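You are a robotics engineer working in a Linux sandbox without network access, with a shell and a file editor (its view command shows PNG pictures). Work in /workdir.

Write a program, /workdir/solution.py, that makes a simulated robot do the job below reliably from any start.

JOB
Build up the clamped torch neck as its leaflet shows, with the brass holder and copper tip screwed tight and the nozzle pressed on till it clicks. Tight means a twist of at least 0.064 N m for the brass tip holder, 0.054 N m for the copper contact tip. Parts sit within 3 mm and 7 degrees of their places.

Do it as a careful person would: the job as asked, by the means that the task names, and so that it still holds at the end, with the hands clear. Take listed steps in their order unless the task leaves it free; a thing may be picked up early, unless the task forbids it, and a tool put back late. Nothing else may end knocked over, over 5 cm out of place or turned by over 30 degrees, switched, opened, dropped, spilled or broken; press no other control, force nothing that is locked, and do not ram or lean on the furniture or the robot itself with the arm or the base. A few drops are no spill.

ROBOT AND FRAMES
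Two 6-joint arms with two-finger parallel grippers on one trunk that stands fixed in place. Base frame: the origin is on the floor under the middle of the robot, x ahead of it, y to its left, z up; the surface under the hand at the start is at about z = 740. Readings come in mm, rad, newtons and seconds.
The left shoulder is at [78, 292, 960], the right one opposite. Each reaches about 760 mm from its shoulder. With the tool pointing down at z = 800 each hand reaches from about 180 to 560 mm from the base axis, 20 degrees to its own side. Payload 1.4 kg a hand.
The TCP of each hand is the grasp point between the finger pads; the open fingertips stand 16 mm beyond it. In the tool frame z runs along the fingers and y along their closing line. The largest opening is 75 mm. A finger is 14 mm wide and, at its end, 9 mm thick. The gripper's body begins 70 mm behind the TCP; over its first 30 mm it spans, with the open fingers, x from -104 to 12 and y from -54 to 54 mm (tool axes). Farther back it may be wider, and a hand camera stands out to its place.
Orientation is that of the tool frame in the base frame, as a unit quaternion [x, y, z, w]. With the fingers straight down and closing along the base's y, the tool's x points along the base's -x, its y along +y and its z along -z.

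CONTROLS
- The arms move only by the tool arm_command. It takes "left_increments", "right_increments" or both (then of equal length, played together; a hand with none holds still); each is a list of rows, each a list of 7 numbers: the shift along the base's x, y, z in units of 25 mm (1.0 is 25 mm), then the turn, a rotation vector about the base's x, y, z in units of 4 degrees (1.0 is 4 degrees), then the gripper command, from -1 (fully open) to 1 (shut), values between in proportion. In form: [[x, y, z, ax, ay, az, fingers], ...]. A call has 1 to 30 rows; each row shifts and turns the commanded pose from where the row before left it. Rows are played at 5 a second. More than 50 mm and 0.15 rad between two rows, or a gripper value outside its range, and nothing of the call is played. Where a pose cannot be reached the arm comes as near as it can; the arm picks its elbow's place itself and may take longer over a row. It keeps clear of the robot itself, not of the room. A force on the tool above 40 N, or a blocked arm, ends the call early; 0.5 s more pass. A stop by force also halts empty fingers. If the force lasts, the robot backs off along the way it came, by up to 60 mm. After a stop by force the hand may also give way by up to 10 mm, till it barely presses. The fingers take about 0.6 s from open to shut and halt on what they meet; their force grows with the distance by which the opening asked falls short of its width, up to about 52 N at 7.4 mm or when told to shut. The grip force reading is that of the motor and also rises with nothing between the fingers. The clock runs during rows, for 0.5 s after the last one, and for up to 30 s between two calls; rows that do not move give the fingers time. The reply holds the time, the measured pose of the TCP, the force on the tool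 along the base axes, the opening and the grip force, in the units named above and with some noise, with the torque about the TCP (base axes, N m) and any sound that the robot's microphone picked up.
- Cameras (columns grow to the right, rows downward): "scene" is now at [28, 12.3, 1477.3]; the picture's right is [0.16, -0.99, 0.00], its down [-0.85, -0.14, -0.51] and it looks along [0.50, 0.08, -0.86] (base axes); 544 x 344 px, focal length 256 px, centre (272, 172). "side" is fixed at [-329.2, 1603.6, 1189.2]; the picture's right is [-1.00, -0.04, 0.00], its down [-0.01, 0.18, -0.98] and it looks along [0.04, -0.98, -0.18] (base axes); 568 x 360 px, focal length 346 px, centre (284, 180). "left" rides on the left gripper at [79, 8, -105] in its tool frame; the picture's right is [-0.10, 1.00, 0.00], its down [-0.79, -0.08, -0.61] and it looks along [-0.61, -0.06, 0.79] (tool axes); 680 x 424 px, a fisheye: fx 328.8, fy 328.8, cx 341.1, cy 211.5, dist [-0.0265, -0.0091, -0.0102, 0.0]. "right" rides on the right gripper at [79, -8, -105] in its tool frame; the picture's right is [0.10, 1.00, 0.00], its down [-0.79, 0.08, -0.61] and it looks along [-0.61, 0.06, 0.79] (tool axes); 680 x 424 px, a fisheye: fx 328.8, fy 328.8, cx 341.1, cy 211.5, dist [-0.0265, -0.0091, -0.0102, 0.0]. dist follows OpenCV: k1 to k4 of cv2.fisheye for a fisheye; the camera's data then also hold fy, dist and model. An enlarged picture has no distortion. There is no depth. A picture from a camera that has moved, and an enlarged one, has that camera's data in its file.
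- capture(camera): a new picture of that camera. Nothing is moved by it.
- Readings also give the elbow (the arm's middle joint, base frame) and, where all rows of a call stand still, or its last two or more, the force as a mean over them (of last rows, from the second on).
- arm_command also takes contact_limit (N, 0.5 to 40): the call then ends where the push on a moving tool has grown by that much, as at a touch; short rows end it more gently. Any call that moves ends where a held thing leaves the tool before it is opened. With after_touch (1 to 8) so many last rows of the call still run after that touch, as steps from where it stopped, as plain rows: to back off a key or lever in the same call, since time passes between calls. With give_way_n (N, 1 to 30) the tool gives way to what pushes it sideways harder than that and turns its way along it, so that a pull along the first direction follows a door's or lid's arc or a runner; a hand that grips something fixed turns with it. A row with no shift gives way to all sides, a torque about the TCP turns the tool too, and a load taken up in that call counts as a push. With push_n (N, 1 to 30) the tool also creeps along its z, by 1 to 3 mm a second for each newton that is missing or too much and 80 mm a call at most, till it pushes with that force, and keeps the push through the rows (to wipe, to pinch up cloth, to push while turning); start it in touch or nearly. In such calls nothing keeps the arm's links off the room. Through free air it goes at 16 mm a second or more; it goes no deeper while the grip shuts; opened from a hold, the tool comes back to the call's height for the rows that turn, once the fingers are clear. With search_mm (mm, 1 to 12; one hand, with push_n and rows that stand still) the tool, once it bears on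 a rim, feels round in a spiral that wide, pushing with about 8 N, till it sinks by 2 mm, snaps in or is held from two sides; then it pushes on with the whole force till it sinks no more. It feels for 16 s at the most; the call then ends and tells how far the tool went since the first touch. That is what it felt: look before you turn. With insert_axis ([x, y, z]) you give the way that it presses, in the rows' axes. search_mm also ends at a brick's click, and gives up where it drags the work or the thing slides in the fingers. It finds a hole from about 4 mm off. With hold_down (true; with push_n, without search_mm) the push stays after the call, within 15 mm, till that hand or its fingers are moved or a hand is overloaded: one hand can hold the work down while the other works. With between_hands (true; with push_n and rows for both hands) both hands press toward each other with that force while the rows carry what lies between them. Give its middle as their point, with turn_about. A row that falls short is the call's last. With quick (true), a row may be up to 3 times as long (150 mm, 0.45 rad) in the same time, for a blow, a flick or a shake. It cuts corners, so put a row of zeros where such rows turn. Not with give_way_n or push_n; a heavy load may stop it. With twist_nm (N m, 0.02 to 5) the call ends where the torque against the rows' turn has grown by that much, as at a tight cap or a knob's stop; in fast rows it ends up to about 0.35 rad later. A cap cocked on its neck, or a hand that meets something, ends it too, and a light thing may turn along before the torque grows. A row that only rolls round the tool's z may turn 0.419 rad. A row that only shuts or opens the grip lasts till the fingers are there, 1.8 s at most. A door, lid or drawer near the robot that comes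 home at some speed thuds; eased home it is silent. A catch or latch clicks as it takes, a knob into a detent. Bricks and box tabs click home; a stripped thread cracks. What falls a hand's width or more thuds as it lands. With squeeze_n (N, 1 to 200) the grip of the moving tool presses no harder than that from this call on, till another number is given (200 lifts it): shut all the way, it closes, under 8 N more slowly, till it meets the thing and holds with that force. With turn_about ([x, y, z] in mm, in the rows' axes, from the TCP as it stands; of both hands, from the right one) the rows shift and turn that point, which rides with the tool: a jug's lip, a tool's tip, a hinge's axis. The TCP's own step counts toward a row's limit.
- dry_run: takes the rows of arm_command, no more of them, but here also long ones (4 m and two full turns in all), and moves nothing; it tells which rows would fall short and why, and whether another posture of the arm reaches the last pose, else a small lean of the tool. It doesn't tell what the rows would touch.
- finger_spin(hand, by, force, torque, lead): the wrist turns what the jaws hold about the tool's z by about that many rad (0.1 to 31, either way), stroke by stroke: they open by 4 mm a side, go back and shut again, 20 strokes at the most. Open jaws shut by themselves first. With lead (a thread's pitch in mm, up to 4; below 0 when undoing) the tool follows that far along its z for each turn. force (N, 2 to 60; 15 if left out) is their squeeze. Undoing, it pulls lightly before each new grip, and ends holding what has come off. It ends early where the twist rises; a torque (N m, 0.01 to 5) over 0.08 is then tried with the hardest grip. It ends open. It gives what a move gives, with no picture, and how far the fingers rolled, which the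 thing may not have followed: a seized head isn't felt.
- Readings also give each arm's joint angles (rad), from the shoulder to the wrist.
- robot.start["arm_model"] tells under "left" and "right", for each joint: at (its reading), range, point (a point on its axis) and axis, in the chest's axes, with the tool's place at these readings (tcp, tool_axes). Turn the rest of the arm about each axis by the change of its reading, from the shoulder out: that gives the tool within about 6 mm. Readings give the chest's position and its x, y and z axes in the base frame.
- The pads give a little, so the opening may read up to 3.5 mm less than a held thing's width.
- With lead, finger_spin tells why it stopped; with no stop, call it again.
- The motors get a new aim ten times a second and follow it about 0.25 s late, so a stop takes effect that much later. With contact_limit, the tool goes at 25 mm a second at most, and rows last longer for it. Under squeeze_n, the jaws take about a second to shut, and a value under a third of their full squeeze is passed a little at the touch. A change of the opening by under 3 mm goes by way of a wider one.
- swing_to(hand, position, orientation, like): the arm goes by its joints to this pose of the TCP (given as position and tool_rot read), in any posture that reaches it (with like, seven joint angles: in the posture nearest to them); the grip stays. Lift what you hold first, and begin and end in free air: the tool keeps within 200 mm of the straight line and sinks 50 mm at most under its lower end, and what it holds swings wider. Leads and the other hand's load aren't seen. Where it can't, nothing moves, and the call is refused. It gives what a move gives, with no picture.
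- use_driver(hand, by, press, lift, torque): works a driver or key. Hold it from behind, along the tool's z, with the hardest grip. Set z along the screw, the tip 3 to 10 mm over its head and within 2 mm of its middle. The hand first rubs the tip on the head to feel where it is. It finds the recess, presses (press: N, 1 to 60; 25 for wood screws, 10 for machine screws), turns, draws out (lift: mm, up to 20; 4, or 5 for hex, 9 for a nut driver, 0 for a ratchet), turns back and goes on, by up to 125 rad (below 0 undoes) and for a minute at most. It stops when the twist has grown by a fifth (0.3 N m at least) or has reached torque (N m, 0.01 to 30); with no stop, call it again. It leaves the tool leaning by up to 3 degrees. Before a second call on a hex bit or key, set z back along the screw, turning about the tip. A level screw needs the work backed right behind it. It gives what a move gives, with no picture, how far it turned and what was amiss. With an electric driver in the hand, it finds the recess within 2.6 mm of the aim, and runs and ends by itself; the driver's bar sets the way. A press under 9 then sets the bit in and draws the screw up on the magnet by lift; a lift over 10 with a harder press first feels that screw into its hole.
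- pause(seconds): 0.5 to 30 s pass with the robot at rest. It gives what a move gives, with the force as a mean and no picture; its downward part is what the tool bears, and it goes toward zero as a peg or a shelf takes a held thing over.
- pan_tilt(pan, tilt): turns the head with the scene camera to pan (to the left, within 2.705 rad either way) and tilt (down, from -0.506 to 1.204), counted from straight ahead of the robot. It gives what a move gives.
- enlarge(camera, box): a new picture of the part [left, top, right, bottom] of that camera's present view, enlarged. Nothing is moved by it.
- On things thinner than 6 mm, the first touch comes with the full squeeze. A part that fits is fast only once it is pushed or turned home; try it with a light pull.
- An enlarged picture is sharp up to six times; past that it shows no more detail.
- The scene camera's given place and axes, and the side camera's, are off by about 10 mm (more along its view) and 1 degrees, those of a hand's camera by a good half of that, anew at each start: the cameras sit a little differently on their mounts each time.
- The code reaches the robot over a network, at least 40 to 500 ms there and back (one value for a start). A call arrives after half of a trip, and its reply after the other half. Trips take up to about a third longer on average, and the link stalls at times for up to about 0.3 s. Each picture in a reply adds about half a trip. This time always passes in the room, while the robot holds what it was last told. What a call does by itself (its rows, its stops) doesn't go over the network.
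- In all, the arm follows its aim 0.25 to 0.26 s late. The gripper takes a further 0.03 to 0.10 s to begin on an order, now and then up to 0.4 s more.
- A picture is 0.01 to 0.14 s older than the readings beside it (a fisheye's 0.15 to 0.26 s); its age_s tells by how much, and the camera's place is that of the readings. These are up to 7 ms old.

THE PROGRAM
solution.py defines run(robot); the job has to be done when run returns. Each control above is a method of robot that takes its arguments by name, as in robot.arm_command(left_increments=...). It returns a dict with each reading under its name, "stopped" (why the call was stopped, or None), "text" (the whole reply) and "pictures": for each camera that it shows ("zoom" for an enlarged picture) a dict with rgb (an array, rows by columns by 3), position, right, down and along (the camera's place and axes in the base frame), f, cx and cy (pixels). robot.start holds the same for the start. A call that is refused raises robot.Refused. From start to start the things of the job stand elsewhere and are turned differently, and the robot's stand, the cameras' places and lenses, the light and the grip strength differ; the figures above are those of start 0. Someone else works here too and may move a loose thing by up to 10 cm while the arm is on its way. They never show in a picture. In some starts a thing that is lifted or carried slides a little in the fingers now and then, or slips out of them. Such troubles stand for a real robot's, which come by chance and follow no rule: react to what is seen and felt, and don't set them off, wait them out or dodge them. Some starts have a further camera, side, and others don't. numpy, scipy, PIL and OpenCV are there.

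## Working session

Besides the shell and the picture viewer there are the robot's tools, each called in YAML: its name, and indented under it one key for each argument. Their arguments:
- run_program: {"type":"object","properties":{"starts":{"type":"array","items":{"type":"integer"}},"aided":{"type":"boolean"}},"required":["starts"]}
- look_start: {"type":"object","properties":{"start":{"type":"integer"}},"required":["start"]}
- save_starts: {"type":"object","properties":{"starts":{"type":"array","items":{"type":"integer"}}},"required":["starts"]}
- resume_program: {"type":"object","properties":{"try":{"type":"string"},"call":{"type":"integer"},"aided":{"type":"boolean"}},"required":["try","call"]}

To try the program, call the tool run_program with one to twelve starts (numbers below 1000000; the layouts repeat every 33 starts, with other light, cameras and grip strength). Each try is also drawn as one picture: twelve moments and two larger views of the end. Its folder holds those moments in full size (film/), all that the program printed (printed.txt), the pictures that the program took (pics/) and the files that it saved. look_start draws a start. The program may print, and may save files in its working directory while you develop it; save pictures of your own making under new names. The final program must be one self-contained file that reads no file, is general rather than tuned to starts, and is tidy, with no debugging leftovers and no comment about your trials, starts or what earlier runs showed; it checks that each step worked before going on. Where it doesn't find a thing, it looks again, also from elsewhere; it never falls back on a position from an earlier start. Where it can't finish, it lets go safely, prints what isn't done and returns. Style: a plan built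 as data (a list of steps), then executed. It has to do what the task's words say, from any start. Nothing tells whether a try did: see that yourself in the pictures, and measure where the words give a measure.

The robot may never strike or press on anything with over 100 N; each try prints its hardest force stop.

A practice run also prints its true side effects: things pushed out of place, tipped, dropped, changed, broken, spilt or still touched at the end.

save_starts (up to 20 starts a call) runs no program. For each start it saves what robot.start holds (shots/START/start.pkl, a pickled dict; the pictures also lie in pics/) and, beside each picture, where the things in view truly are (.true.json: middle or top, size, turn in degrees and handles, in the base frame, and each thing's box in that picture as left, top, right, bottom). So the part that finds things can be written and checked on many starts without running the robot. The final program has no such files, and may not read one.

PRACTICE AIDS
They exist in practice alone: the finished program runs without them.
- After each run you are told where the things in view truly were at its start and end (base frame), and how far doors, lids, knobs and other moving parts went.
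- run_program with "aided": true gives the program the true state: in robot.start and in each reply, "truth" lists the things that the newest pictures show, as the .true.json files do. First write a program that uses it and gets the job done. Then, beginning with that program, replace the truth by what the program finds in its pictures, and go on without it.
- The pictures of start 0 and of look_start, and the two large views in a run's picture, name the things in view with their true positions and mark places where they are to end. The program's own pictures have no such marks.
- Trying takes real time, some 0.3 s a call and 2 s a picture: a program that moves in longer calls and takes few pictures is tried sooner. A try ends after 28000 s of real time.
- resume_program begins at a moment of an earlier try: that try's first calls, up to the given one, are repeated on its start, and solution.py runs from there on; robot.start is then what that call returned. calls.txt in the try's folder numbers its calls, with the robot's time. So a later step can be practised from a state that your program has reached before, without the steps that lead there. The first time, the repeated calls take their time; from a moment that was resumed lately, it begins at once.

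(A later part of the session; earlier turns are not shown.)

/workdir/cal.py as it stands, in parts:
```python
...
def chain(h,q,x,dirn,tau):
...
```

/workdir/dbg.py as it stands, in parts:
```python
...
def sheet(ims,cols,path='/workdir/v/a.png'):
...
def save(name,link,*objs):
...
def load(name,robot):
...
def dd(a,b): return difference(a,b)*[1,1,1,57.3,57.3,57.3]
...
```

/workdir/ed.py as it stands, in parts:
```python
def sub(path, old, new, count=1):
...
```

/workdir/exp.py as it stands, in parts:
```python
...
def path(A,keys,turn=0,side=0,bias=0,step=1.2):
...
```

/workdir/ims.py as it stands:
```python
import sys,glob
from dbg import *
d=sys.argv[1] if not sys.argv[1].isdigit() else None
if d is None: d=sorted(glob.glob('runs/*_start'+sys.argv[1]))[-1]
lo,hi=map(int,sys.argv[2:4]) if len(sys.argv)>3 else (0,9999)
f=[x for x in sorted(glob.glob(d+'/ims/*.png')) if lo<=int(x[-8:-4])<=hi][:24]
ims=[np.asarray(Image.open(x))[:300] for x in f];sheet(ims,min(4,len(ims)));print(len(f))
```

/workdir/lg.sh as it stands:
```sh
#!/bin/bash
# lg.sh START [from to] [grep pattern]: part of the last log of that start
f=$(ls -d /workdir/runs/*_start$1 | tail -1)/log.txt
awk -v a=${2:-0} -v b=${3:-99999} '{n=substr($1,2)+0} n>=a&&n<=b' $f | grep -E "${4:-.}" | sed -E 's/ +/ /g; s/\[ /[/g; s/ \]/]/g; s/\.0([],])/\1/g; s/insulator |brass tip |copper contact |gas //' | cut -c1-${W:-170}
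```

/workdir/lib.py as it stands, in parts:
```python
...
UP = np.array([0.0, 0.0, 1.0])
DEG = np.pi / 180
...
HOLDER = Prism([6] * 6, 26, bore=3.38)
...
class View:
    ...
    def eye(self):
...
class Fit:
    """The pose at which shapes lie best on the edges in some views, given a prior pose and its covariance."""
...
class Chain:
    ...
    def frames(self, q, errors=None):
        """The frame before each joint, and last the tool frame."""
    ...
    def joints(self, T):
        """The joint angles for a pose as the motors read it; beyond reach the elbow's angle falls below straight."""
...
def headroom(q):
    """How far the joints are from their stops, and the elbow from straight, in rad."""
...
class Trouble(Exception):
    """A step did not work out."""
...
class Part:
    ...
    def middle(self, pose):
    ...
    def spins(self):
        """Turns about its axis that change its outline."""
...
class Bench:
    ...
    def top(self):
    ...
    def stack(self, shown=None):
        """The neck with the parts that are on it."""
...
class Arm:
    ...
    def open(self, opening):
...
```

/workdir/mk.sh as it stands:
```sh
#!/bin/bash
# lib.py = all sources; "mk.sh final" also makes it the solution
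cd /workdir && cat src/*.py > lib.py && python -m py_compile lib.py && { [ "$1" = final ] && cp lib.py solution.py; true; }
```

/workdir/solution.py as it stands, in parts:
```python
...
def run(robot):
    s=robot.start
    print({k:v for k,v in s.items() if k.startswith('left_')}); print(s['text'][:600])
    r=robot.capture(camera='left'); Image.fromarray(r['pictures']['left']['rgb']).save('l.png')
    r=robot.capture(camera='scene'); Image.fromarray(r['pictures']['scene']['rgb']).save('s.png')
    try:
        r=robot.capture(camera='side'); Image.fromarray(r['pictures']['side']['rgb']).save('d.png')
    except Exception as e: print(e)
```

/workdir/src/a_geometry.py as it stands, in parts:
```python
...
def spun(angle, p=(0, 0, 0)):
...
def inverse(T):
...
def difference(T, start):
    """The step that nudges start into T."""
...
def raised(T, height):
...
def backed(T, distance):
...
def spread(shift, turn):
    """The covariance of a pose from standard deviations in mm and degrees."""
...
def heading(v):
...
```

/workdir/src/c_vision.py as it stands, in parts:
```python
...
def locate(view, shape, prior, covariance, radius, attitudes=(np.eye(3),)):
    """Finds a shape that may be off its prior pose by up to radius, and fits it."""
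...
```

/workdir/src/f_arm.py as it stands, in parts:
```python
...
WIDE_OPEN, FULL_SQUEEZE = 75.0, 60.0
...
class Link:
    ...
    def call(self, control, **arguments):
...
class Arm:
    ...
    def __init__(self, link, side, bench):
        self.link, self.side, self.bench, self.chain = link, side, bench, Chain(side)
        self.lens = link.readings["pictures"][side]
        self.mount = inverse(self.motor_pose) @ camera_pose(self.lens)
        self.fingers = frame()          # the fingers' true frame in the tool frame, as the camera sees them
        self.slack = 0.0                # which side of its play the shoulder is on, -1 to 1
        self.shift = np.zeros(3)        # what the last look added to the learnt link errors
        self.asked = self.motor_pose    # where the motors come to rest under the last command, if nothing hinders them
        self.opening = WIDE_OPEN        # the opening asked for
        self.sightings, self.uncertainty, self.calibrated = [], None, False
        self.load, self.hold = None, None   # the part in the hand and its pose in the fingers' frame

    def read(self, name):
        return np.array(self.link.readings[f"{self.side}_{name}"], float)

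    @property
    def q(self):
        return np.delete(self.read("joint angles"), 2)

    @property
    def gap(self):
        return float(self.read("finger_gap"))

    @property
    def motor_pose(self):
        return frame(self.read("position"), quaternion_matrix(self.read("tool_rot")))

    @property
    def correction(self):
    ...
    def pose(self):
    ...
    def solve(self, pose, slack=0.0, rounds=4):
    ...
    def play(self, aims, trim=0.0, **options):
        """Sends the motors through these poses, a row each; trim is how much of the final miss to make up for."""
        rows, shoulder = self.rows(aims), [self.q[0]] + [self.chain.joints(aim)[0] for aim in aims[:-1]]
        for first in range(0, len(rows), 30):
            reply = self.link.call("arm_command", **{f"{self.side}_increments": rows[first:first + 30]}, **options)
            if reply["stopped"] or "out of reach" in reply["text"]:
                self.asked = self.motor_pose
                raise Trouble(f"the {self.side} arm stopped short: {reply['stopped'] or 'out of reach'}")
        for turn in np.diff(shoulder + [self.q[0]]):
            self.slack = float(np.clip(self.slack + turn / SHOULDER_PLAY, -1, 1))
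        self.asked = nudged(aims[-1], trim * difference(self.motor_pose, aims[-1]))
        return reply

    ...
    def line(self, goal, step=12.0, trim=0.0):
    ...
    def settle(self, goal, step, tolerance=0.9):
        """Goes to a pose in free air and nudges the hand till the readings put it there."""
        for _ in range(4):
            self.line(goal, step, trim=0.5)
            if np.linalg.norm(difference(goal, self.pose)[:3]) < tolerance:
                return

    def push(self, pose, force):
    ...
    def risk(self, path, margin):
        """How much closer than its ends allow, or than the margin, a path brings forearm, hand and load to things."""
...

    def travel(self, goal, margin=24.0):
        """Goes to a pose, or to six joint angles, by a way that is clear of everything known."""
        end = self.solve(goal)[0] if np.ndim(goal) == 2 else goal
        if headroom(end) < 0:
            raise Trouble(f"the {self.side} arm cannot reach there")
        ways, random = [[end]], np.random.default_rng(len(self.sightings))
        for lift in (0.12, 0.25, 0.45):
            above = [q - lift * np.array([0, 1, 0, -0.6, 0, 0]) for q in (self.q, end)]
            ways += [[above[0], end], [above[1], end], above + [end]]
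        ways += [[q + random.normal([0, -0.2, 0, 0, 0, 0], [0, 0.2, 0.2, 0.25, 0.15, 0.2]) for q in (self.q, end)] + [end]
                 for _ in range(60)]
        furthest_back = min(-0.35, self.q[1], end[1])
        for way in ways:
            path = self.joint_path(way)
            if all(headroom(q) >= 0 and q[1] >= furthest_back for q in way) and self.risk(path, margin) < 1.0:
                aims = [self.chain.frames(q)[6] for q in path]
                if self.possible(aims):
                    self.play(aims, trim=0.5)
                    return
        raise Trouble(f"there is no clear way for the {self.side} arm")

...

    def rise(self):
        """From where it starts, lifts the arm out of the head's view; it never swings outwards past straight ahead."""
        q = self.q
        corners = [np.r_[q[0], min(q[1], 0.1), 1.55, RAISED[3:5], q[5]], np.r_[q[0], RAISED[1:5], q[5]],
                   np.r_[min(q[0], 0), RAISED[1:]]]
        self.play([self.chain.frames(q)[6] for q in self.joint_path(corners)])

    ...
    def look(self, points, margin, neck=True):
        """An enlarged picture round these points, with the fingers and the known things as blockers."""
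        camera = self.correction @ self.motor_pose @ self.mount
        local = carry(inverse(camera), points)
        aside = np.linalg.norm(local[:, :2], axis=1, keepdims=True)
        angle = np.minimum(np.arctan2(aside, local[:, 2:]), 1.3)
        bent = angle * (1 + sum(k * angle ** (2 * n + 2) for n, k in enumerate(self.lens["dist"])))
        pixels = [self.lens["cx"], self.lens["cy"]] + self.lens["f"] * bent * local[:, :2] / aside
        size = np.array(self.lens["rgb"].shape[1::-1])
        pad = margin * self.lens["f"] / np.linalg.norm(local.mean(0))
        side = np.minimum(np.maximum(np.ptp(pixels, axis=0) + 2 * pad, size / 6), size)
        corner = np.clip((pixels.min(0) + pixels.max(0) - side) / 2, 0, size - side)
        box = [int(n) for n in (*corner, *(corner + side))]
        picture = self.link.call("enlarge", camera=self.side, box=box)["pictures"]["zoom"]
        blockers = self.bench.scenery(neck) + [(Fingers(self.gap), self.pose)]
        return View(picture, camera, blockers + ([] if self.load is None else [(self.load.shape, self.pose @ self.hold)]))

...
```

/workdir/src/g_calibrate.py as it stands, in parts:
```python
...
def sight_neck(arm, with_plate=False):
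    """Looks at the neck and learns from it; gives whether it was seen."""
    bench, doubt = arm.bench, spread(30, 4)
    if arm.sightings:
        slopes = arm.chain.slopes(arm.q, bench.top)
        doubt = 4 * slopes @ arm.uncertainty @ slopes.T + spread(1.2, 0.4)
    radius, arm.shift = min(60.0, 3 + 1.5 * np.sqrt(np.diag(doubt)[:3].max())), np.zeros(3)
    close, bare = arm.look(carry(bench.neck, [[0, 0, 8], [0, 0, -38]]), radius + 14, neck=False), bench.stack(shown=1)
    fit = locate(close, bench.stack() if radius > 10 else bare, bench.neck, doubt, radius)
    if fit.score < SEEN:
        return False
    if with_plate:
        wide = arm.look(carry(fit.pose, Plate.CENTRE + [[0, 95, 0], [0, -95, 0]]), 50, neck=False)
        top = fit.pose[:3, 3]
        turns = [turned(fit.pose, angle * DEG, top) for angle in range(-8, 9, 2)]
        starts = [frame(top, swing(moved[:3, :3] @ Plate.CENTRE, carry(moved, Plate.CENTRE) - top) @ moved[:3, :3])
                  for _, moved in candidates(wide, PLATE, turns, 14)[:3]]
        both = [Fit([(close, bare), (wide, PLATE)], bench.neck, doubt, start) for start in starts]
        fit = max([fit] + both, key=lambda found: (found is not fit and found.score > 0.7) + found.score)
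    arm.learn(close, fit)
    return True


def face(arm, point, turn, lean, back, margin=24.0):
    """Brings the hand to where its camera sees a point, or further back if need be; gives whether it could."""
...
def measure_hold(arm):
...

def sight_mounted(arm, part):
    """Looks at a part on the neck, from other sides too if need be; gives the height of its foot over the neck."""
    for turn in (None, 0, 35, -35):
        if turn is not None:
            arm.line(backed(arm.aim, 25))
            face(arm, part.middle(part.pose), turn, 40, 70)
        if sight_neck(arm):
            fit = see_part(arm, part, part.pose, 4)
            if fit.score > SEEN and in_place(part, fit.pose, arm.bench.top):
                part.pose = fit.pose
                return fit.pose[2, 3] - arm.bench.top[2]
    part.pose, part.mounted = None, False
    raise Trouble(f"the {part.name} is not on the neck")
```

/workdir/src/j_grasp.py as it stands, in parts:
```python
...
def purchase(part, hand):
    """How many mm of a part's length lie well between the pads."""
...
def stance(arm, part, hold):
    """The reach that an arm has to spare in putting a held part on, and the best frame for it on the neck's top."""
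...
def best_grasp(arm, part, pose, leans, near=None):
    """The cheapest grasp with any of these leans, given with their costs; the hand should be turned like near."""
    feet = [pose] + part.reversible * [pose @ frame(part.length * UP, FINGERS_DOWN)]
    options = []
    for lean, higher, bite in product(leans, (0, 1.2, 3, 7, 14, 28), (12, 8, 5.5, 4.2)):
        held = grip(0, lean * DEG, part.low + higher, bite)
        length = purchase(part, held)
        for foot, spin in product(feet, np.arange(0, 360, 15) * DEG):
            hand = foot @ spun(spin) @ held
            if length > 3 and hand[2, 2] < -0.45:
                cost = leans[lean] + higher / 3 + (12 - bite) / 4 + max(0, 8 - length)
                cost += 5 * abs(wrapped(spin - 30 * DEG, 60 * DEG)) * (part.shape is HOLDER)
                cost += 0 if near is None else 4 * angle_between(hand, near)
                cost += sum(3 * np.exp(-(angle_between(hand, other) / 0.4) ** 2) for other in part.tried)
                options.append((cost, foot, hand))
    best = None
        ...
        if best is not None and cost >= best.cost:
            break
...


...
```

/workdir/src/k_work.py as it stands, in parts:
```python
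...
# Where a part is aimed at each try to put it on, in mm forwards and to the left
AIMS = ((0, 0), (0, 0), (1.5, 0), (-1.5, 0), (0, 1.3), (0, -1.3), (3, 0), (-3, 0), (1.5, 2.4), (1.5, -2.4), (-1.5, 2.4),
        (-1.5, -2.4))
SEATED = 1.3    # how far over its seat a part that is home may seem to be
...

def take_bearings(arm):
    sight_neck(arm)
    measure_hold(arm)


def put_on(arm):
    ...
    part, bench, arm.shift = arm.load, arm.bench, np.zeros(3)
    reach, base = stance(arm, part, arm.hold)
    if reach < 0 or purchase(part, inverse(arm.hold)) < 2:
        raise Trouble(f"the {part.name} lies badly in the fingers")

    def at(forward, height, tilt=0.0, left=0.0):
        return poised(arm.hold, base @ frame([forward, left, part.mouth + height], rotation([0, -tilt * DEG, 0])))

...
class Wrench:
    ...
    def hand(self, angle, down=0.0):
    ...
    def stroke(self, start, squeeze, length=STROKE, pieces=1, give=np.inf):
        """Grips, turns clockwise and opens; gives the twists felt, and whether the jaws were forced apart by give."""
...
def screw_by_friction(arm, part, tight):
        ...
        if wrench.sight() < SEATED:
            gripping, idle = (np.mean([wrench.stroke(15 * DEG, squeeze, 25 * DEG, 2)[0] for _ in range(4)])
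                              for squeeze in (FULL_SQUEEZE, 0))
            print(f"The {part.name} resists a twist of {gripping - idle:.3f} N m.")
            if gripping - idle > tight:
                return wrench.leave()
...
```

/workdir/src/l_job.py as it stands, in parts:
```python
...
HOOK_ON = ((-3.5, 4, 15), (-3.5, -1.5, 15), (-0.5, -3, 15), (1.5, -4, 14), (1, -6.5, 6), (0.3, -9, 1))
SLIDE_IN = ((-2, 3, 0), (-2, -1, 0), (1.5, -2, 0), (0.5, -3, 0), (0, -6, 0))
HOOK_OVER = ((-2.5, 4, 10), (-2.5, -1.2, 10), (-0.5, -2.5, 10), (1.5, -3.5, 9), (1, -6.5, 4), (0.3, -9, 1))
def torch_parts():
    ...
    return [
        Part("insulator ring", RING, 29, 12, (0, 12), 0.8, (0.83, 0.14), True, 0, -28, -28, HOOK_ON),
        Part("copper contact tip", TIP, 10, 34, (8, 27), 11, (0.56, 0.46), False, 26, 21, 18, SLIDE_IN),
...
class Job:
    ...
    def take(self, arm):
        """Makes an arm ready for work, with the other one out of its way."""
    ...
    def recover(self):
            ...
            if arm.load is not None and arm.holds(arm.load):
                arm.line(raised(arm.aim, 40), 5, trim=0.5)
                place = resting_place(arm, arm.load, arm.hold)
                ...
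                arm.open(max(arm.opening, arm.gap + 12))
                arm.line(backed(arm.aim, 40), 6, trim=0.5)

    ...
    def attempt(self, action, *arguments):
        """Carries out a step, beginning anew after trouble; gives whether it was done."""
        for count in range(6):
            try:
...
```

resume_program:
  try: "036_start18"
  call: 57
  aided: true

```text
start 18: the program ran to its end; ended at 104 s after 3 calls; force stops 0; side effects: none; picture: runs/037_start18/film.png
truly, at the start (base frame, mm): insulator ring middle [345.0, 268.0, 746.0], turned 146.0 degrees; gas diffuser middle [283.0, -74.0, 752.0], turned -110.0 degrees; brass tip holder middle [341.0, -14.0, 746.0], turned -123.0 degrees; copper contact tip middle [464.0, 254.0, 757.0], turned 114.0 degrees; conical nozzle middle [450.0, 165.0, 778.0], turned 77.0 degrees; black plug middle [473.0, -325.0, 751.0], turned -90.0 degrees; black power lead middle [358.0, -355.0, 746.0]; yellow plug middle [473.0, -250.0, 749.0], turned -90.0 degrees; yellow control lead middle [357.0, -220.0, 745.0]; black plug middle [473.0, -385.0, 751.0], turned -90.0 degrees; yellow plug middle [473.0, -190.0, 749.0], turned -90.0 degrees; red plug middle [473.0, -460.0, 748.0], turned -90.0 degrees; blue peg board middle [383.0, 14.0, 753.0], turned -89.0 degrees
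truly, at the end (base frame, mm): insulator ring middle [345.0, 268.0, 746.0], turned 146.0 degrees; gas diffuser middle [283.0, -74.0, 752.0], turned -110.0 degrees; copper contact tip middle [464.0, 254.0, 757.0], turned 114.0 degrees; conical nozzle middle [450.0, 165.0, 778.0], turned 77.0 degrees; blue peg board middle [383.0, 14.0, 753.0], turned -89.0 degrees; leaflet middle [698.0, 92.0, 873.0], turned -73.0 degrees
{'left_position': [340.9, 264.8, 753.1], 'left_tool_rot': [-0.25, 0.894, 0.078, 0.364], 'left_force': [-11.1, -2.6, 15.8], 'left_wrist_torque': [-0.29, -0.21, -0.15], 'left_finger_gap': 42.5, 'left_grasp_force': 0.1, 'left_joint angles': [0.335, 0.346, 0.0, 2.763, -0.545, 2.101, 0.719], 'left_elbow': [164.4, 262.3, 1207.6]}
time: 101.9
left_position: [340.9, 264.8, 753.1]
left_tool_rot: [-0.25, 0.894, 0.078, 0.364]
left_force: [-11.1, -2.6, 15.8]
left_wrist_torque: [-0.29, -0.21, -0.15]
left_finger_gap: 42.5
left_grasp_force: 0.1
left_joint angles: [0.335, 0.346, 0.0, 2.763, -0.545, 2.101, 0.719]
left_elbow: [164.4, 262.3, 1207.6]
right_position: [364.0, -299.2, 1216.0]
right_tool_rot: [0.0, 0.932, 0.001, 0.362]
right_force: [0.6, -0.1, -0.2]
right_wrist_torque: [0.02, 0.0, -0.01]
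right_finger_gap: 74.8
right_grasp_force: 0.1
right_joint angles: [0.002, -0.005, 0.0, 0.909, 1.496, 1.571, 0.002]
right_elbow: [82.2,
```

```bash
cd /workdir && ls runs/037_start18 && python - <<'EOF'
from dbg import *
import os
ims=[np.asarray(Image.open('runs/037_start18/'+x)) for x in ('l.png','s.png','d.png') if os.path.exists('runs/037_start18/'+x)]
ims[0]=ims[0][::-1,::-1]
sheet(ims,2)
EOF
```

```text
calls.txt
d.png
film
film.png
l.png
pics
printed.txt
s.png
solution.py
```

View /workdir/v/a.png

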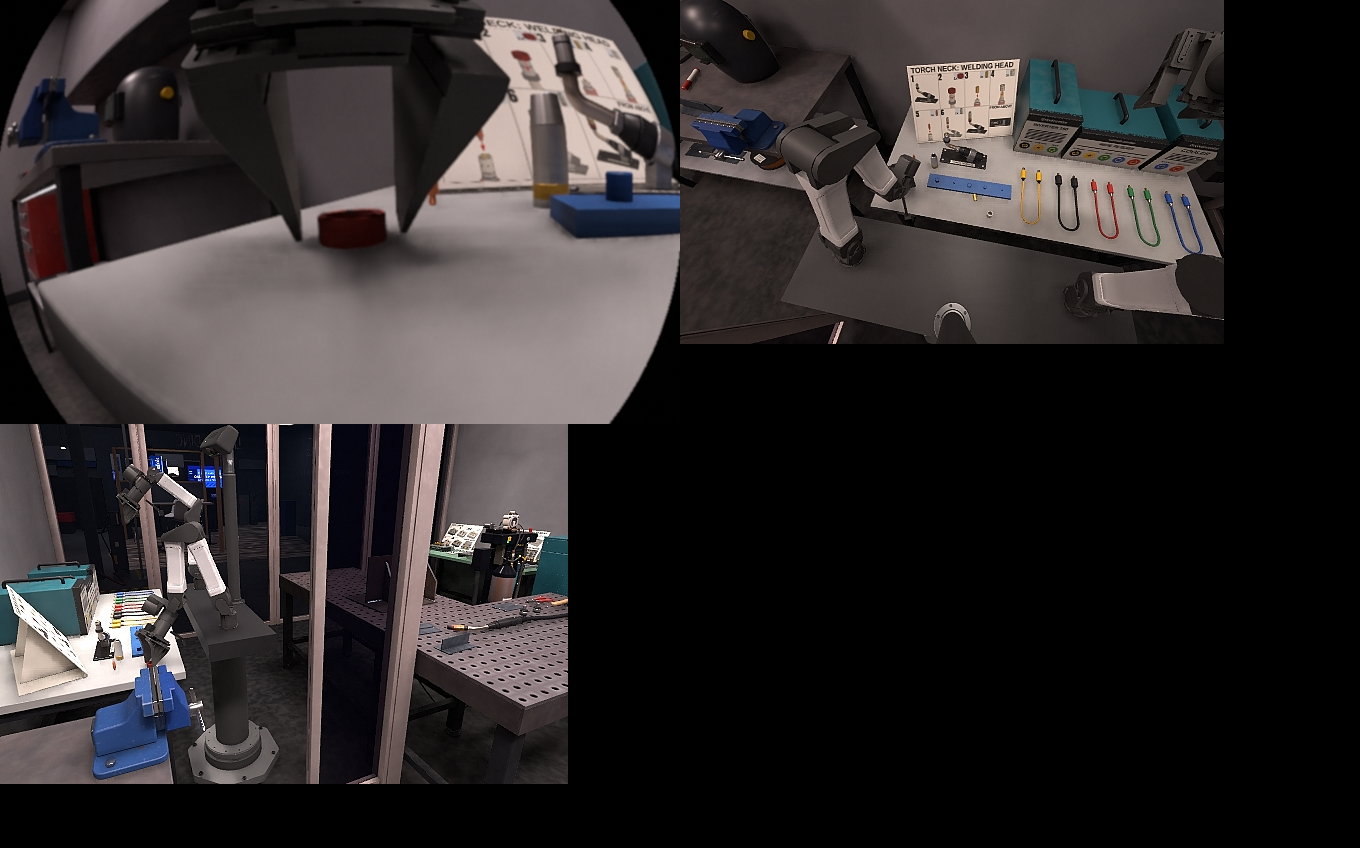

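```bash
cd /workdir && for s in 6 8; do grep -n -B4 -A3 'no clear way' runs/036_start$s/log.txt | grep -v 'so far' | sed -E 's/ +/ /g' | cut -c1-250; echo; done; sed -i "s/'left_'/'right_'/; s/r=robot.capture(camera='left'); Image.fromarray(r\['pictures'\]\['left'\]/print([t for t in s['truth'] if 'tip' in t['name']]);r=robot.enlarge(camera='right',box=[250,130,430,270]); Image.fromarray(r['pictures']['zoom']/; s/print(s\['text'\]\[:600\])//" solution.py; cat solution.py
```

```text
171-[302 552s] !! dry_run right hand would fall short: row 28 (row 28: the arm would meet the robot's body; short by 13.0 mm and 0.244 rad; no clear posture reaches the last pose from here; it does with the tool turned by [-0.035, 0.209, 0.157] rad a
172-[303 552s] !! dry_run right hand would fall short: row 27, 28 (row 27: the arm would meet the robot's body; short by 4.0 mm and 0.0 rad; no clear posture reaches the last pose from here; it does with the tool turned by [-0.035, 0.209, 0.157] rad 
173-[304 552s] !! dry_run right hand would fall short: row 25, 26 (row 25: the arm would meet the robot's body; short by 18.0 mm and 0.052 rad; no clear posture reaches the last pose from here; it does with the tool turned by [-0.035, 0.209, 0.157] r
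174-[305 552s] !! dry_run right hand would fall short: row 30 (row 30: the arm would meet the robot's body; short by 54.0 mm and 0.157 rad; no clear posture reaches the last pose from here; it does with the tool turned by [-0.035, 0.209, 0.157] rad a
175:[305 552s] Trouble: there is no clear way for the right arm.
176-[305 552s] plan gas diffuser r c0 l45 lo4 o14 p14 [330.32 57.87 760.27] z[-28.65 28.08] yaw -45.5 None
177-[308 573s] travel r [ 0.74 0.8 1.53 0.77 0.79 -1.57] shift [0. 0. 0.]
178-[309 573s] see gas diffuser loose [-0.06 0.68 0.65 0.76 -0.3 0. ] 0.93 305 | rel [-199.05 44.65 -142.37] gap 33.7 ([309.0, 69.0, 752.0], -8.0, 0, [740.0, 764.0])

108-[219 383s] neck r [-0.69 1.11 0.11 0.01 -0.01 -0.07] 0.83 272
109-[220 383s] see brass tip holder on [ 0.25 -0.19 0.01 -0.06 0.12 0.02] 0.91 306 | rel [-0.59 -0.76 0.41] gap 26.2 ([517.0, -57.0, 896.0], -91.0, 0, [883.0, 909.0])
110-[222 388s] STEP 5 real 450
111-[222 388s] plan gas diffuser r c5 l60 lo4 o14 p13 [362.93 48.96 761.59] z[ 29.94 -10.64] yaw -52.0 None
112:[222 388s] Trouble: there is no clear way for the right arm.
113-[224 405s] plan gas diffuser r c8 l60 lo4 o14 p13 [362.93 48.96 761.59] z[ 29.94 -10.64] yaw -52.0 None
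114:[224 405s] Trouble: there is no clear way for the right arm.
115-[226 423s] plan gas diffuser r c11 l60 lo4 o14 p13 [362.93 48.96 761.59] z[ 29.94 -10.64] yaw -52.0 None
116-[229 442s] travel r [ 1.16 0.92 1.45 0.73 2.13 -1.15] shift [0. 0. 0.]
117-[230 442s] see gas diffuser loose [ 0.37 4.59 2.35 -0.1 -0.09 -4.27] 0.88 168 | rel [-136.86 97.67 -130.64] gap 34.3 ([371.0, 48.0, 749.0], 43.0, 90, [737.0, 761.0])

import sys; sys.path.insert(0,'/workdir')
from dbg import *
def run(robot):
    s=robot.start
    print({k:v for k,v in s.items() if k.startswith('right_')}); 
    print([t for t in s['truth'] if 'tip' in t['name']]);r=robot.enlarge(camera='right',box=[250,130,430,270]); Image.fromarray(r['pictures']['zoom']['rgb']).save('l.png')
    r=robot.capture(camera='scene'); Image.fromarray(r['pictures']['scene']['rgb']).save('s.png')
    try:
        r=robot.capture(camera='side'); Image.fromarray(r['pictures']['side']['rgb']).save('d.png')
    except Exception as e: print(e)
```

resume_program:
  try: "036_start14"
  call: 375
  aided: true

```text
start 14: the program ran to its end; ended at 670 s after 3 calls; force stops 0; side effects: th tip is still touched; picture: runs/038_start14/film.png
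truly, at the start (base frame, mm): insulator ring middle [575.0, 217.0, 746.0], turned 26.0 degrees; gas diffuser middle [311.0, -51.0, 752.0], turned 0.0 degrees; brass tip holder middle [498.0, -65.0, 753.0], turned 174.0 degrees; copper contact tip middle [494.0, 187.0, 757.0], turned 40.0 degrees; conical nozzle middle [379.0, 82.0, 778.0], turned 75.0 degrees; yellow plug middle [342.0, -257.0, 749.0], turned -135.0 degrees; yellow plug middle [299.0, -299.0, 749.0], turned -135.0 degrees; yellow control lead middle [238.0, -196.0, 745.0]; black plug middle [246.0, -352.0, 751.0], turned -135.0 degrees; black plug middle [204.0, -395.0, 751.0], turned -135.0 degrees; black power lead middle [143.0, -292.0, 746.0]; blue peg board middle [467.0, 35.0, 753.0], turned -135.0 degrees; leaflet middle [708.0, -227.0, 873.0], turned -125.0 degrees; red plug middle [151.0, -448.0, 748.0], turned -135.0 degrees
truly, at the end (base frame, mm): insulator ring middle [587.0, -58.0, 861.0], turned -13.0 degrees; gas diffuser middle [588.0, -57.0, 895.0], turned -34.0 degrees; brass tip holder middle [588.0, -57.0, 896.0], turned 174.0 degrees; copper contact tip middle [590.0, -56.0, 926.0], turned 5.0 degrees; conical nozzle middle [379.0, 82.0, 778.0], turned 75.0 degrees; leaflet middle [708.0, -227.0, 873.0], turned -125.0 degrees; blue peg board middle [467.0, 35.0, 753.0], turned -135.0 degrees; yellow plug middle [342.0, -257.0, 749.0], turned -135.0 degrees; yellow plug middle [299.0, -299.0, 749.0], turned -135.0 degrees; yellow control lead middle [238.0, -196.0, 745.0]
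{'right_position': [589.8, -57.6, 928.9], 'right_tool_rot': [-0.217, 0.911, 0.062, 0.346], 'right_force': [-8.6, -4.1, 1.9], 'right_wrist_torque': [0.02, -0.04, 0.04], 'right_finger_gap': 8.0, 'right_grasp_force': 57.7, 'right_joint angles': [0.436, 0.778, 0.0, 1.07, 0.574, 1.588, -0.038], 'right_elbow': [248.3, -214.7, 1147.2]}
[{'name': 'brass tip holder', 'centre': [588.0, -57.0, 896.0], 'size': [12.0, 14.0, 26.0], 'yaw': 174.0, 'tilt': 0, 'foot_top_z': [883.0, 909.0]}, {'name': 'copper contact tip', 'centre': [590.0, -56.0, 926.0], 'size': [10.0, 10.0, 34.0], 'yaw': 5.0, 'tilt': 1, 'foot_top_z': [909.0, 943.0]}]
```

```bash
cd /workdir && ./lg.sh 6 200 306 'plan|STEP' | cut -c1-200;  grep -c 'dry_run' runs/036_start6/log.txt; grep -m2 'dry_run' runs/036_start6/log.txt | cut -c1-420; for s in 6 8 11 12 14 18; do echo -n "$s: "; grep -E 'see .* held' runs/036_start$s/log.txt | awk '{print $4$5}' | uniq -c | awk '{printf "%s %s; ", $1, $2}'; echo; done; ./lg.sh 18 380 586 'stroke|resist|see copper.*on' | tail -42 | cut -c1-110
```

```text
[293 541s] STEP 5 real 603
[293 541s] plan diffuser r c0 l45 lo4 o14 p14 [326.29 57.87 760.26] z[28.64 28.13] yaw -134.4 None
[305 552s] plan diffuser r c0 l45 lo4 o14 p14 [330.32 57.87 760.27] z[-28.65 28.08] yaw -45.5 None
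10
[296 552s]   !! dry_run right hand would fall short: row 23 (row 23: the arm would meet the robot's body; short by 17.0 mm and 0.017 rad; no clear posture reaches the last pose from here; it does with the tool turned by [-0.035, 0.209, 0.157] rad about the base axes)
[297 552s]   !! dry_run right hand would fall short: row 23 (row 23: the arm would meet the robot's body; short by 62.0 mm and 0.175 rad; no clear posture reaches the last pose from here; it does with the tool turned by [-0.035, 0.209, 0.157] rad about the base axes)
6: 5 insulatorring; 7 brasstip; 5 gasdiffuser; 5 coppercontact; 5 nozzleheld; 
8: 5 insulatorring; 5 brasstip; 5 gasdiffuser; 5 coppercontact; 5 nozzleheld; 
11: 5 insulatorring; 8 brasstip; 5 gasdiffuser; 6 coppercontact; 6 nozzleheld; 
12: 5 insulatorring; 11 brasstip; 
14: 7 insulatorring; 8 brasstip; 5 gasdiffuser; 5 coppercontact; 
18: 5 insulatorring; 5 brasstip; 5 gasdiffuser; 5 coppercontact; 5 nozzleheld; awk: fatal: cannot open file `/workdir/runs/037_start18/log.txt' for reading: No such file or directory
```

```bash
cd /workdir && cat > lg.sh <<'EOF'
#!/bin/bash
# lg.sh START [from to] [grep pattern]: part of the last log of that start (or of the run folder given)
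f=/workdir/runs/$1/log.txt; [ -f $f ] || f=$(ls /workdir/runs/*_start$1/log.txt | tail -1)
awk -v a=${2:-0} -v b=${3:-99999} '{n=substr($1,2)+0} n>=a&&n<=b' $f | grep -v 'so far' | grep -E "${4:-.}" | sed -E 's/ +/ /g; s/\[ /[/g; s/ \]/]/g; s/\.0([],])/\1/g; s/insulator |brass tip |copper contact |gas //' | cut -c1-${W:-170}
EOF
./lg.sh 18 300 586 'stroke|resist|see copper.*on' | tail -52 | cut -c1-100 | awk 'NR%1==0' | sed -E 's/False //; s/miss.*//' | paste - - | cut -c1-190; for s in 6 11 12 14; do ./lg.sh $s 0 999 'foot' | awk '{print}' | grep -B1 -A0 -E 'NOTHING' ; done; ./lg.sh 11 150 260 'foot|see brass' | cut -c1-150 | head -30
```

```text
[347 680s] stroke 30..-30 [0.03] [22.4 7.6] 	[351 688s] stroke 30..-30 [0.02] [21.6 8.6] 
[355 697s] stroke 30..-30 [0.06] [22.6 8.3] 	[359 705s] stroke 30..-30 [0.07] [22.3 7.3] 
[363 713s] stroke 30..-30 [0.03] [22.8 8.2] 	[367 722s] stroke 30..-30 [0.01] [22.5 8.3] 
[371 730s] stroke 30..-30 [0.04] [22.5 8.6] 	[375 738s] stroke 30..-30 [0.02] [22.5 7.9] 
[379 746s] stroke 30..-30 [0.08] [21.9 8.1] 	[383 754s] stroke 30..-30 [0.06] [22.6 8.3] 
[387 763s] stroke 30..-30 [0.04] [22.5 7.3] 	[391 771s] stroke 30..-30 [0.08] [22. 7.5] 
[395 780s] stroke 30..-30 [0.06] [22.4 7.4] 	[399 788s] stroke 30..-30 [0.01] [22.2 7.6] 
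[403 796s] stroke 30..-30 [0.07] [22.5 7.6] 	[407 804s] stroke 30..-30 [0.02] [22.6 7.4] 
[409 804s] see tip on [-1.01 1.81 -3.05 -0.35 0.18 -0.] 0.92 121 | rel [-1.36 1.88 18.49] gap 22.4 (	[415 816s] stroke 15..-10 [0.09 0.] [22.4 8.1 7.5] 
[420 824s] stroke 15..-10 [0.15 0.1] [22.1 8.5 7.7] 	[425 831s] stroke 15..-10 [0.12 0.07] [22.4 8.5 7.6] 
[430 839s] stroke 15..-10 [0.16 0.02] [22. 8.5 7.1] 	[433 844s] stroke 15..-10 [0.03 0.03] [22.2 22.2 22.2] 
[436 848s] stroke 15..-10 [0.07 0.06] [22.2 22.2 22.2] 	[439 852s] stroke 15..-10 [0.06 0.04] [22.2 22.2 22.2] 
[442 856s] stroke 15..-10 [0.07 0.07] [22.2 22.2 22.2] 	[442 856s] The tip resists a twist of 0.035 N m.
[446 865s] stroke 30..-30 [0.18] [22.2 8.2] 	[450 873s] stroke 30..-30 [0.03] [21.8 7.4] 
[454 881s] stroke 30..-30 [0.08] [22.2 7.4] 	[456 881s] see tip on [1.26 -1.63 -0.01 0.65 -0.13 0.] 0.86 120 | rel [-0.1 0.25 18.48] gap 22.2 ([5
[462 893s] stroke 15..-10 [0.14 0.14] [22.2 8.4 7.6] 	[467 900s] stroke 15..-10 [0.15 0.11] [22.4 8.4 7.6] 
[472 908s] stroke 15..-10 [0.11 0.06] [22.2 8.3 7.5] 	[477 915s] stroke 15..-10 [0.12 0.05] [22.4 8.4 7.6] 
[480 920s] stroke 15..-10 [0.04 0.06] [22.5 22.5 22.5] 	[483 924s] stroke 15..-10 [0.06 0.06] [22.5 22.5 22.5] 
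[486 928s] stroke 15..-10 [0.03 0.07] [22.5 22.5 22.5] 	[489 933s] stroke 15..-10 [0.02 0.12] [22.5 22.5 22.5] 
[489 933s] The tip resists a twist of 0.053 N m.	[493 941s] stroke 30..-30 [0.16] [22.5 8.1] 
[497 949s] stroke 30..-30 [0.05] [21.8 7.3] 	[501 958s] stroke 30..-30 [0.08] [22.1 7.5] 
[503 958s] see tip on [-1.19 1.57 0.06 -0.4 0.24 -0.] 0.92 121 | rel [-1.29 1.82 18.54] gap 22.4 ([5	[509 969s] stroke 15..-10 [0.14 0.08] [22.4 8.5 7.4] 
[514 977s] stroke 15..-10 [0.2 0.09] [22.2 8.6 7.7] 	[519 984s] stroke 15..-10 [0.17 0.06] [22.4 8.3 7.2] 
[524 992s] stroke 15..-10 [0.1 0.15] [22.2 8.4 7.3] 	[527 996s] stroke 15..-10 [0.06 0.] [22.2 22.2 22.2] 
[530 1001s] stroke 15..-10 [0.06 0.07] [22.2 22.2 22.2] 	[533 1005s] stroke 15..-10 [0.05 0.07] [22.2 22.2 22.2] 
[536 1010s] stroke 15..-10 [0.05 0.04] [22.2 22.2 22.2] 	[536 1010s] The tip resists a twist of 0.074 N m.
[182 281s] see holder on [-0.97 -0.63 -2.09 -0.34 -0.11 -0.06] 0.79 306 | rel [-1.75 -0.19 1.3] gap 25.9 ([588, -57, 899], 55, 0, [886, 912])
[240 361s] see holder on [0.71 0.42 1.05 0.25 0.89 20.44] 0.92 306 | rel [-1.03 0.22 2.35] gap 26.1 ([588, -57, 898], -44, 0, [885, 911])
```

```bash
cd /workdir && ./lg.sh 11 100 190 'neck|see brass|foot' | tail -22 | cut -c1-150; python ims.py 11 176 242
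```

```text
[104 159s] neck l [0.05 0.65 1.13 0.01 0.02 -0.02] 0.93 321
[105 159s] see holder held [-0.01 0.01 -0.01 0.08 0.04 -0.08] 0.98 146 | rel [-0.12 0.44 13.49] gap 10.9 ([588, -57, 910], 56, 0, [896, 923])
[106 162s] foot [-0.42 0.98 11.8 0.16 0.04] miss [0.66 0.72 0.96] F [-5.3 3.1 -0.4]
[107 165s] foot [4.48 -0.16 6.65 -1.26 0.15] miss [2. -1.47 4.7] F [3.5 -1.6 2.6]
[108 167s] foot [5.39 -0.38 17.35 -0.61 0.11] miss [0.46 -0.52 1.45] F [-3.2 1.6 -0.6]
[109 168s] foot [-3.62 -0.26 12.07 0.1 0.07] miss [-0.2 -0.15 -2.77] F [4.7 -2.7 -0.3]
[110 168s] neck l [0.06 0.61 0.27 0.02 0.02 -0.] 0.91 320
[111 168s] see holder held [0.01 -0.01 -0. -0.01 0.01 0.02] 0.97 146 | rel [-3.13 1.79 12.85] gap 10.9 ([585, -56, 909], 56, 0, [896, 922])
[112 172s] foot [-3.53 -0.06 11.63 -0.18 0.11] miss [-0.09 0.05 0.77] F [2.2 -1.3 0.7]
[113 174s] foot [-0.92 -0.5 2.79 -0.51 0.02] miss [0.05 -0.61 0.9] F [3.4 -2. 2.1]
[114 175s] foot [-0.74 -0.13 2.45 -0.21 -0.1] miss [-0.78 0.32 -0.57] F [-5.1 3. -0.6]
[115 175s] see holder held [-0.11 0.1 -0.01 -0.12 -0.25 -0.16] 0.99 148 | rel [-0.8 0.41 2.44] gap 10.9 ([588, -57, 899], 55, 0, [886, 912])
[118 180s] neck l [0.12 0.36 -0.77 0.08 -0.11 0.03] 0.91 287
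[119 180s] see holder on [-0.77 0.44 0.39 0.07 -0.23 0.02] 0.92 306 | rel [-0.77 0.44 3.39] gap 27.9 ([588, -57, 899], 55, 0, [886, 912])
[125 193s] neck r [15.81 -6.71 1.66 1.15 -1.77 -3.9] 0.95 551
[134 208s] Trouble: the right hand's camera does not find the neck.
[140 217s] neck r [-0.74 -0.95 1.7 0.04 0.32 0.01] 0.88 525
[150 230s] neck r [1.39 -1.82 2.02 0.08 -1.21 0.07] 0.86 591
[157 242s] neck r [1.6 2.12 1.91 1.08 -0.11 0.29] 0.63 819
[160 245s] neck r [-0.22 1.06 -1.69 -0.19 -0.03 0.03] 0.77 841
[181 281s] neck r [1.23 0.11 0.95 -0.1 0.16 -0.] 0.94 291
[182 281s] see holder on [-0.97 -0.63 -2.09 -0.34 -0.11 -0.06] 0.79 306 | rel [-1.75 -0.19 1.3] gap 25.9 ([588, -57, 899], 55, 0, [886, 912])
5
```

View /workdir/v/a.png

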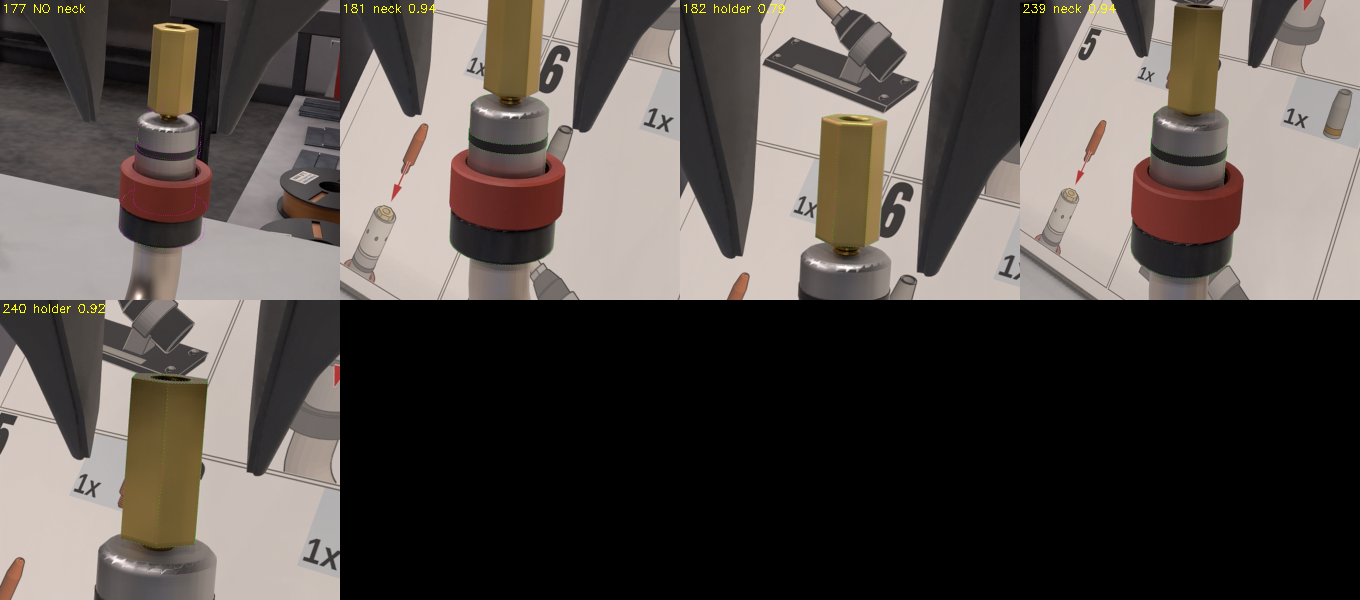

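```bash
cd /workdir && python - <<'EOF'
from ed import sub
F='src/f_arm.py'
sub(F,'''        self.load, self.hold = None, None   # the part in the hand and its pose in the fingers' frame
''','''        self.load, self.hold = None, None   # the part in the hand and its pose in the fingers' frame
        self.steady, self.random = False, np.random.default_rng(0)
''')
sub(F,'''    @property
    def aim(self):''','''    @property
    def camera(self):
        return self.correction @ self.motor_pose @ self.mount

    @property
    def aim(self):''')
sub(F,'''        for first in range(0, len(rows), 30):
''','''        self.steady = False
        for first in range(0, len(rows), 30):
''')
sub(F,'''        """Goes to a pose in free air and nudges the hand till the readings put it there."""
        for _ in range(4):
            self.line(goal, step, trim=0.5)
            if np.linalg.norm(difference(goal, self.pose)[:3]) < tolerance:
                return
''','''        """Goes to a pose and nudges the hand till the readings put it there, or till it bears on something."""
        free = self.read("force")[2]
        for _ in range(3):
            self.line(goal, step, trim=0.5)
            miss = difference(self.pose, goal)[:3]
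            if miss[2] > 0.5 and self.read("force")[2] > free + 5:
                self.line(raised(goal, miss[2]), step)
                return
            if np.linalg.norm(miss) < tolerance:
                return

    def withdraw(self, goal):
        """Backs away to a pose; if that is out of reach, the shoulder alone lifts the hand."""
        if self.reach(goal) > 0:
            self.line(goal, 6, trim=0.5)
        else:
            self.play([self.chain.frames(self.q - [0, lift, 0, 0, 0, 0])[6] for lift in np.linspace(0.01, 0.1, 9)])
''')
s=open(F).read()
a=s.index('    def travel(self'); b=s.index('    def rise(self')
s=s[:a]+'''    def ways(self, end):
        """Ways to six joint angles, as lists of corners, the plainest first."""
        ends, ways = (self.q, end), [[end]]
        detours = [[q - lift * np.array([0, 1, 0, -0.6, 0, 0]) for q in ends] for lift in (0.12, 0.25, 0.45)]
        detours += [[self.chain.joints(raised(backed(self.chain.frames(q)[6], back), up)) for q in ends]
                    for back, up in ((0, 50), (50, 0), (0, 110), (50, 80), (0, 180))]
        for first, last in detours:
            ways += [[first, end], [last, end], [first, last, end]]
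        scatter = [0, -0.2, 0, 0, 0, 0], [0, 0.2, 0.2, 0.25, 0.15, 0.2]
        ways += [[q + self.random.normal(*scatter) for q in ends] + [end] for _ in range(30)]
        furthest_back = min(-0.35, self.q[1], end[1])
        return [way for way in ways if all(headroom(q) >= 0 and q[1] >= furthest_back for q in way)]

    def travel(self, goal, margin=24.0):
        """Goes to a pose, or to six joint angles, by a way that is clear of everything known and of the robot."""
        end = self.solve(goal)[0] if np.ndim(goal) == 2 else goal
        for share in (1.0, 0.55):
            for path in map(self.joint_path, self.ways(end)):
                if self.risk(path, margin * share) < 1.0:
                    aims = [self.chain.frames(q)[6] for q in path]
                    rows = self.rows(aims[::-1][::-(-len(aims) // 30)][::-1])
                    verdict = self.link.call("dry_run", **{f"{self.side}_increments": rows})["text"]
                    if "fall short" not in verdict:
                        self.play(aims, trim=0.5)
                        return
                    if "no clear posture" in verdict:
                        raise Trouble(f"the {self.side} arm would meet the robot's body")
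        raise Trouble(f"there is no clear way for the {self.side} arm")

'''+s[b:]
open(F,'w').write(s)
sub(F,'''        camera = self.correction @ self.motor_pose @ self.mount
        local''','''        if not self.steady:
            self.link.call("pause", seconds=0.5)
        self.steady, camera = True, self.camera
        local''')
G='src/g_calibrate.py'
sub(G,'''    fit = locate(close, bench.stack() if radius > 10 else bare, bench.neck, doubt, radius)
''','''    fit = locate(close, bench.stack() if radius > 10 else bare, bench.neck, doubt, radius)
    if radius > 10:
        fit = Fit([(close, bare)], bench.neck, doubt, fit.pose)
''')
sub(G,'''                part.pose = fit.pose
                return fit.pose[2, 3] - arm.bench.top[2]
''','''                part.pose = centred(part, fit.pose, arm.camera[:3, 3], arm.bench.top)
                return part.pose[2, 3] - arm.bench.top[2]
''')
sub(G,'''def sight_mounted(arm, part):''','''def centred(part, pose, eye, top):
    """The pose upright on the neck's axis that lies on the same line of sight."""
    sight = part.middle(pose) - eye
    height = eye[2] + sight[2] * ((top - eye)[:2] @ sight[:2]) / (sight[:2] @ sight[:2])
    return spun(heading(pose[:3, 0]), [*top[:2], height - part.length / 2])


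def sight_mounted(arm, part):''')
sub(G,'arm.line(backed(arm.aim, 25))','arm.withdraw(backed(arm.aim, 25))')
sub('src/j_grasp.py','cost += sum(3 * np.exp','cost += sum(5 * np.exp')
K='src/k_work.py'
sub(K,'''AIMS = ((0, 0), (0, 0), (1.5, 0), (-1.5, 0), (0, 1.3), (0, -1.3), (3, 0), (-3, 0), (1.5, 2.4), (1.5, -2.4), (-1.5, 2.4),
        (-1.5, -2.4))''','''AIMS = ((0, 0), (-1.5, 0), (0, 1.2), (0, -1.2), (1.5, 0), (-3, 0), (-1, 2.2), (-1, -2.2), (3, 0), (0, 0))''')
sub(K,'''def take_bearings(arm):
    sight_neck(arm)
    measure_hold(arm)
''','''def check_hold(arm):
    """Makes sure that the held part can be put on as it lies in the fingers; gives the frame to do it in."""
    reach, base = stance(arm, arm.load, arm.hold)
    if reach < 0 or purchase(arm.load, inverse(arm.hold)) < 2:
        raise Trouble(f"the {arm.load.name} lies badly in the fingers")
    return base


def take_bearings(arm):
    sight_neck(arm)
    measure_hold(arm)
    check_hold(arm)
''')
sub(K,'''    reach, base = stance(arm, part, arm.hold)
    if reach < 0 or purchase(part, inverse(arm.hold)) < 2:
        raise Trouble(f"the {part.name} lies badly in the fingers")

    def at(''','''    base = check_hold(arm)

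    def at(''')
sub(K,'''            gripping, idle = (np.mean([wrench.stroke(15 * DEG, squeeze, 25 * DEG, 2)[0] for _ in range(4)])
                              for squeeze in (FULL_SQUEEZE, 0))
            print(f"The {part.name} resists a twist of {gripping - idle:.3f} N m.")
            if gripping - idle > tight:''','''            gripping, idle = ([wrench.stroke(18 * DEG, squeeze, 36 * DEG, 3)[0] for _ in range(4)]
                              for squeeze in (FULL_SQUEEZE, 0))
            twist = np.mean(gripping, 0).max() - np.mean(idle)
            print(f"The {part.name} resists a twist of {twist:.3f} N m.")
            if twist > tight:''')
L='src/l_job.py'
sub(L,'SLIDE_IN = ((-2, 3, 0), (-2, -1, 0), (1.5, -2, 0), (0.5, -3, 0), (0, -6, 0))','SLIDE_IN = ((-3, 3, 0), (-3, -1.5, 0), (-1.5, -3.5, 0), (1, -4, 0), (0, -6, 0))')
sub(L,'(0, 12), 0.8,','(0, 12), 1.2,')
sub(L,'arm.line(raised(arm.aim, 40), 5, trim=0.5)','arm.withdraw(raised(arm.aim, 40))')
sub(L,'arm.line(backed(arm.aim, 40), 6, trim=0.5)','arm.withdraw(backed(arm.aim, 40))')
sub(L,'for count in range(6):','for count in range(8):')
EOF
./mk.sh; grep -n "STEP" runs/036_start12/log.txt runs/036_start18/log.txt runs/036_start14/log.txt | cut -c1-70; sed -n 232,236p runs/036_start12/calls.txt
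cat > solution.py <<'EOF'
import sys; sys.path.insert(0,'/workdir')
import devrun
from devrun import *
def run(robot):
    link,job,S['n']=load('/workdir/runs/036_start12/step4.pkl',robot);S['job']=job
    for a in job.arms: a.steady,a.random=False,np.random.default_rng(0)
    arm=job.take(job.arms[0]);part=job.bench.parts[2];top=job.bench.top
    for k,(turn,lean,back) in enumerate(((0,30,60),(0,10,25),(25,12,25),(0,0,25),(0,40,70))):
        if not face(arm,top+26*UP,turn,lean,back): print('no',k);continue
        p0=arm.pose;arm.steady=True
        v=arm.look(part.ends(part.pose),12);f0=locate(v,HOLDER,part.pose,spread(4,[2,2,10]),8,part.spins())
        arm.steady=False
        v=arm.look(part.ends(part.pose),12);f1=locate(v,HOLDER,part.pose,spread(4,[2,2,10]),8,part.spins())
        print(k,'pose moved',dd(arm.pose,p0),'fit moved',dd(f1.pose,f0.pose)[:3],'%.2f %.2f'%(f0.score,f1.score))
        v=arm.look(part.ends(f1.pose)[1:],6);Image.fromarray(v.rgb[::-1,::-1]).save('end%d.png'%k)
EOF
```

```text
runs/036_start12/log.txt:1:[0 0s] STEP 0 real 0
runs/036_start12/log.txt:2:[2 12s] STEP 1 real 6
runs/036_start12/log.txt:13:[16 13s] STEP 2 real 26
runs/036_start12/log.txt:71:[104 158s] STEP 3 real 239
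runs/036_start12/log.txt:155:[234 461s] STEP 4 real 671
runs/036_start12/log.txt:896:[4507 6610s] STEP 99 real 5606
runs/036_start18/log.txt:1:[0 0s] STEP 0 real 0
runs/036_start18/log.txt:2:[2 9s] STEP 1 real 4
runs/036_start18/log.txt:13:[14 11s] STEP 2 real 26
runs/036_start18/log.txt:85:[93 174s] STEP 3 real 223
runs/036_start18/log.txt:126:[124 244s] STEP 4 real 318
runs/036_start18/log.txt:279:[252 496s] STEP 5 real 518
runs/036_start18/log.txt:319:[282 551s] STEP 6 real 594
runs/036_start18/log.txt:359:[312 606s] STEP 7 real 663
runs/036_start18/log.txt:642:[537 1012s] STEP 8 real 966
runs/036_start18/log.txt:682:[567 1073s] STEP 9 real 1042
runs/036_start18/log.txt:710:[584 1104s] STEP 10 real 1073
runs/036_start14/log.txt:1:[0 0s] STEP 0 real 0
runs/036_start14/log.txt:2:[2 10s] STEP 1 real 5
runs/036_start14/log.txt:13:[14 12s] STEP 2 real 25
runs/036_start14/log.txt:79:[138 244s] STEP 3 real 325
runs/036_start14/log.txt:121:[189 330s] STEP 4 real 433
runs/036_start14/log.txt:151:[293 528s] STEP 5 real 587
runs/036_start14/log.txt:186:[351 632s] STEP 6 real 717
runs/036_start14/log.txt:224:[386 692s] STEP 99 real 787
232 460.6 s arm_command
233 460.8 s enlarge
234 462.0 s enlarge
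235 463.2 s dry_run
236 469.8 s arm_command
```

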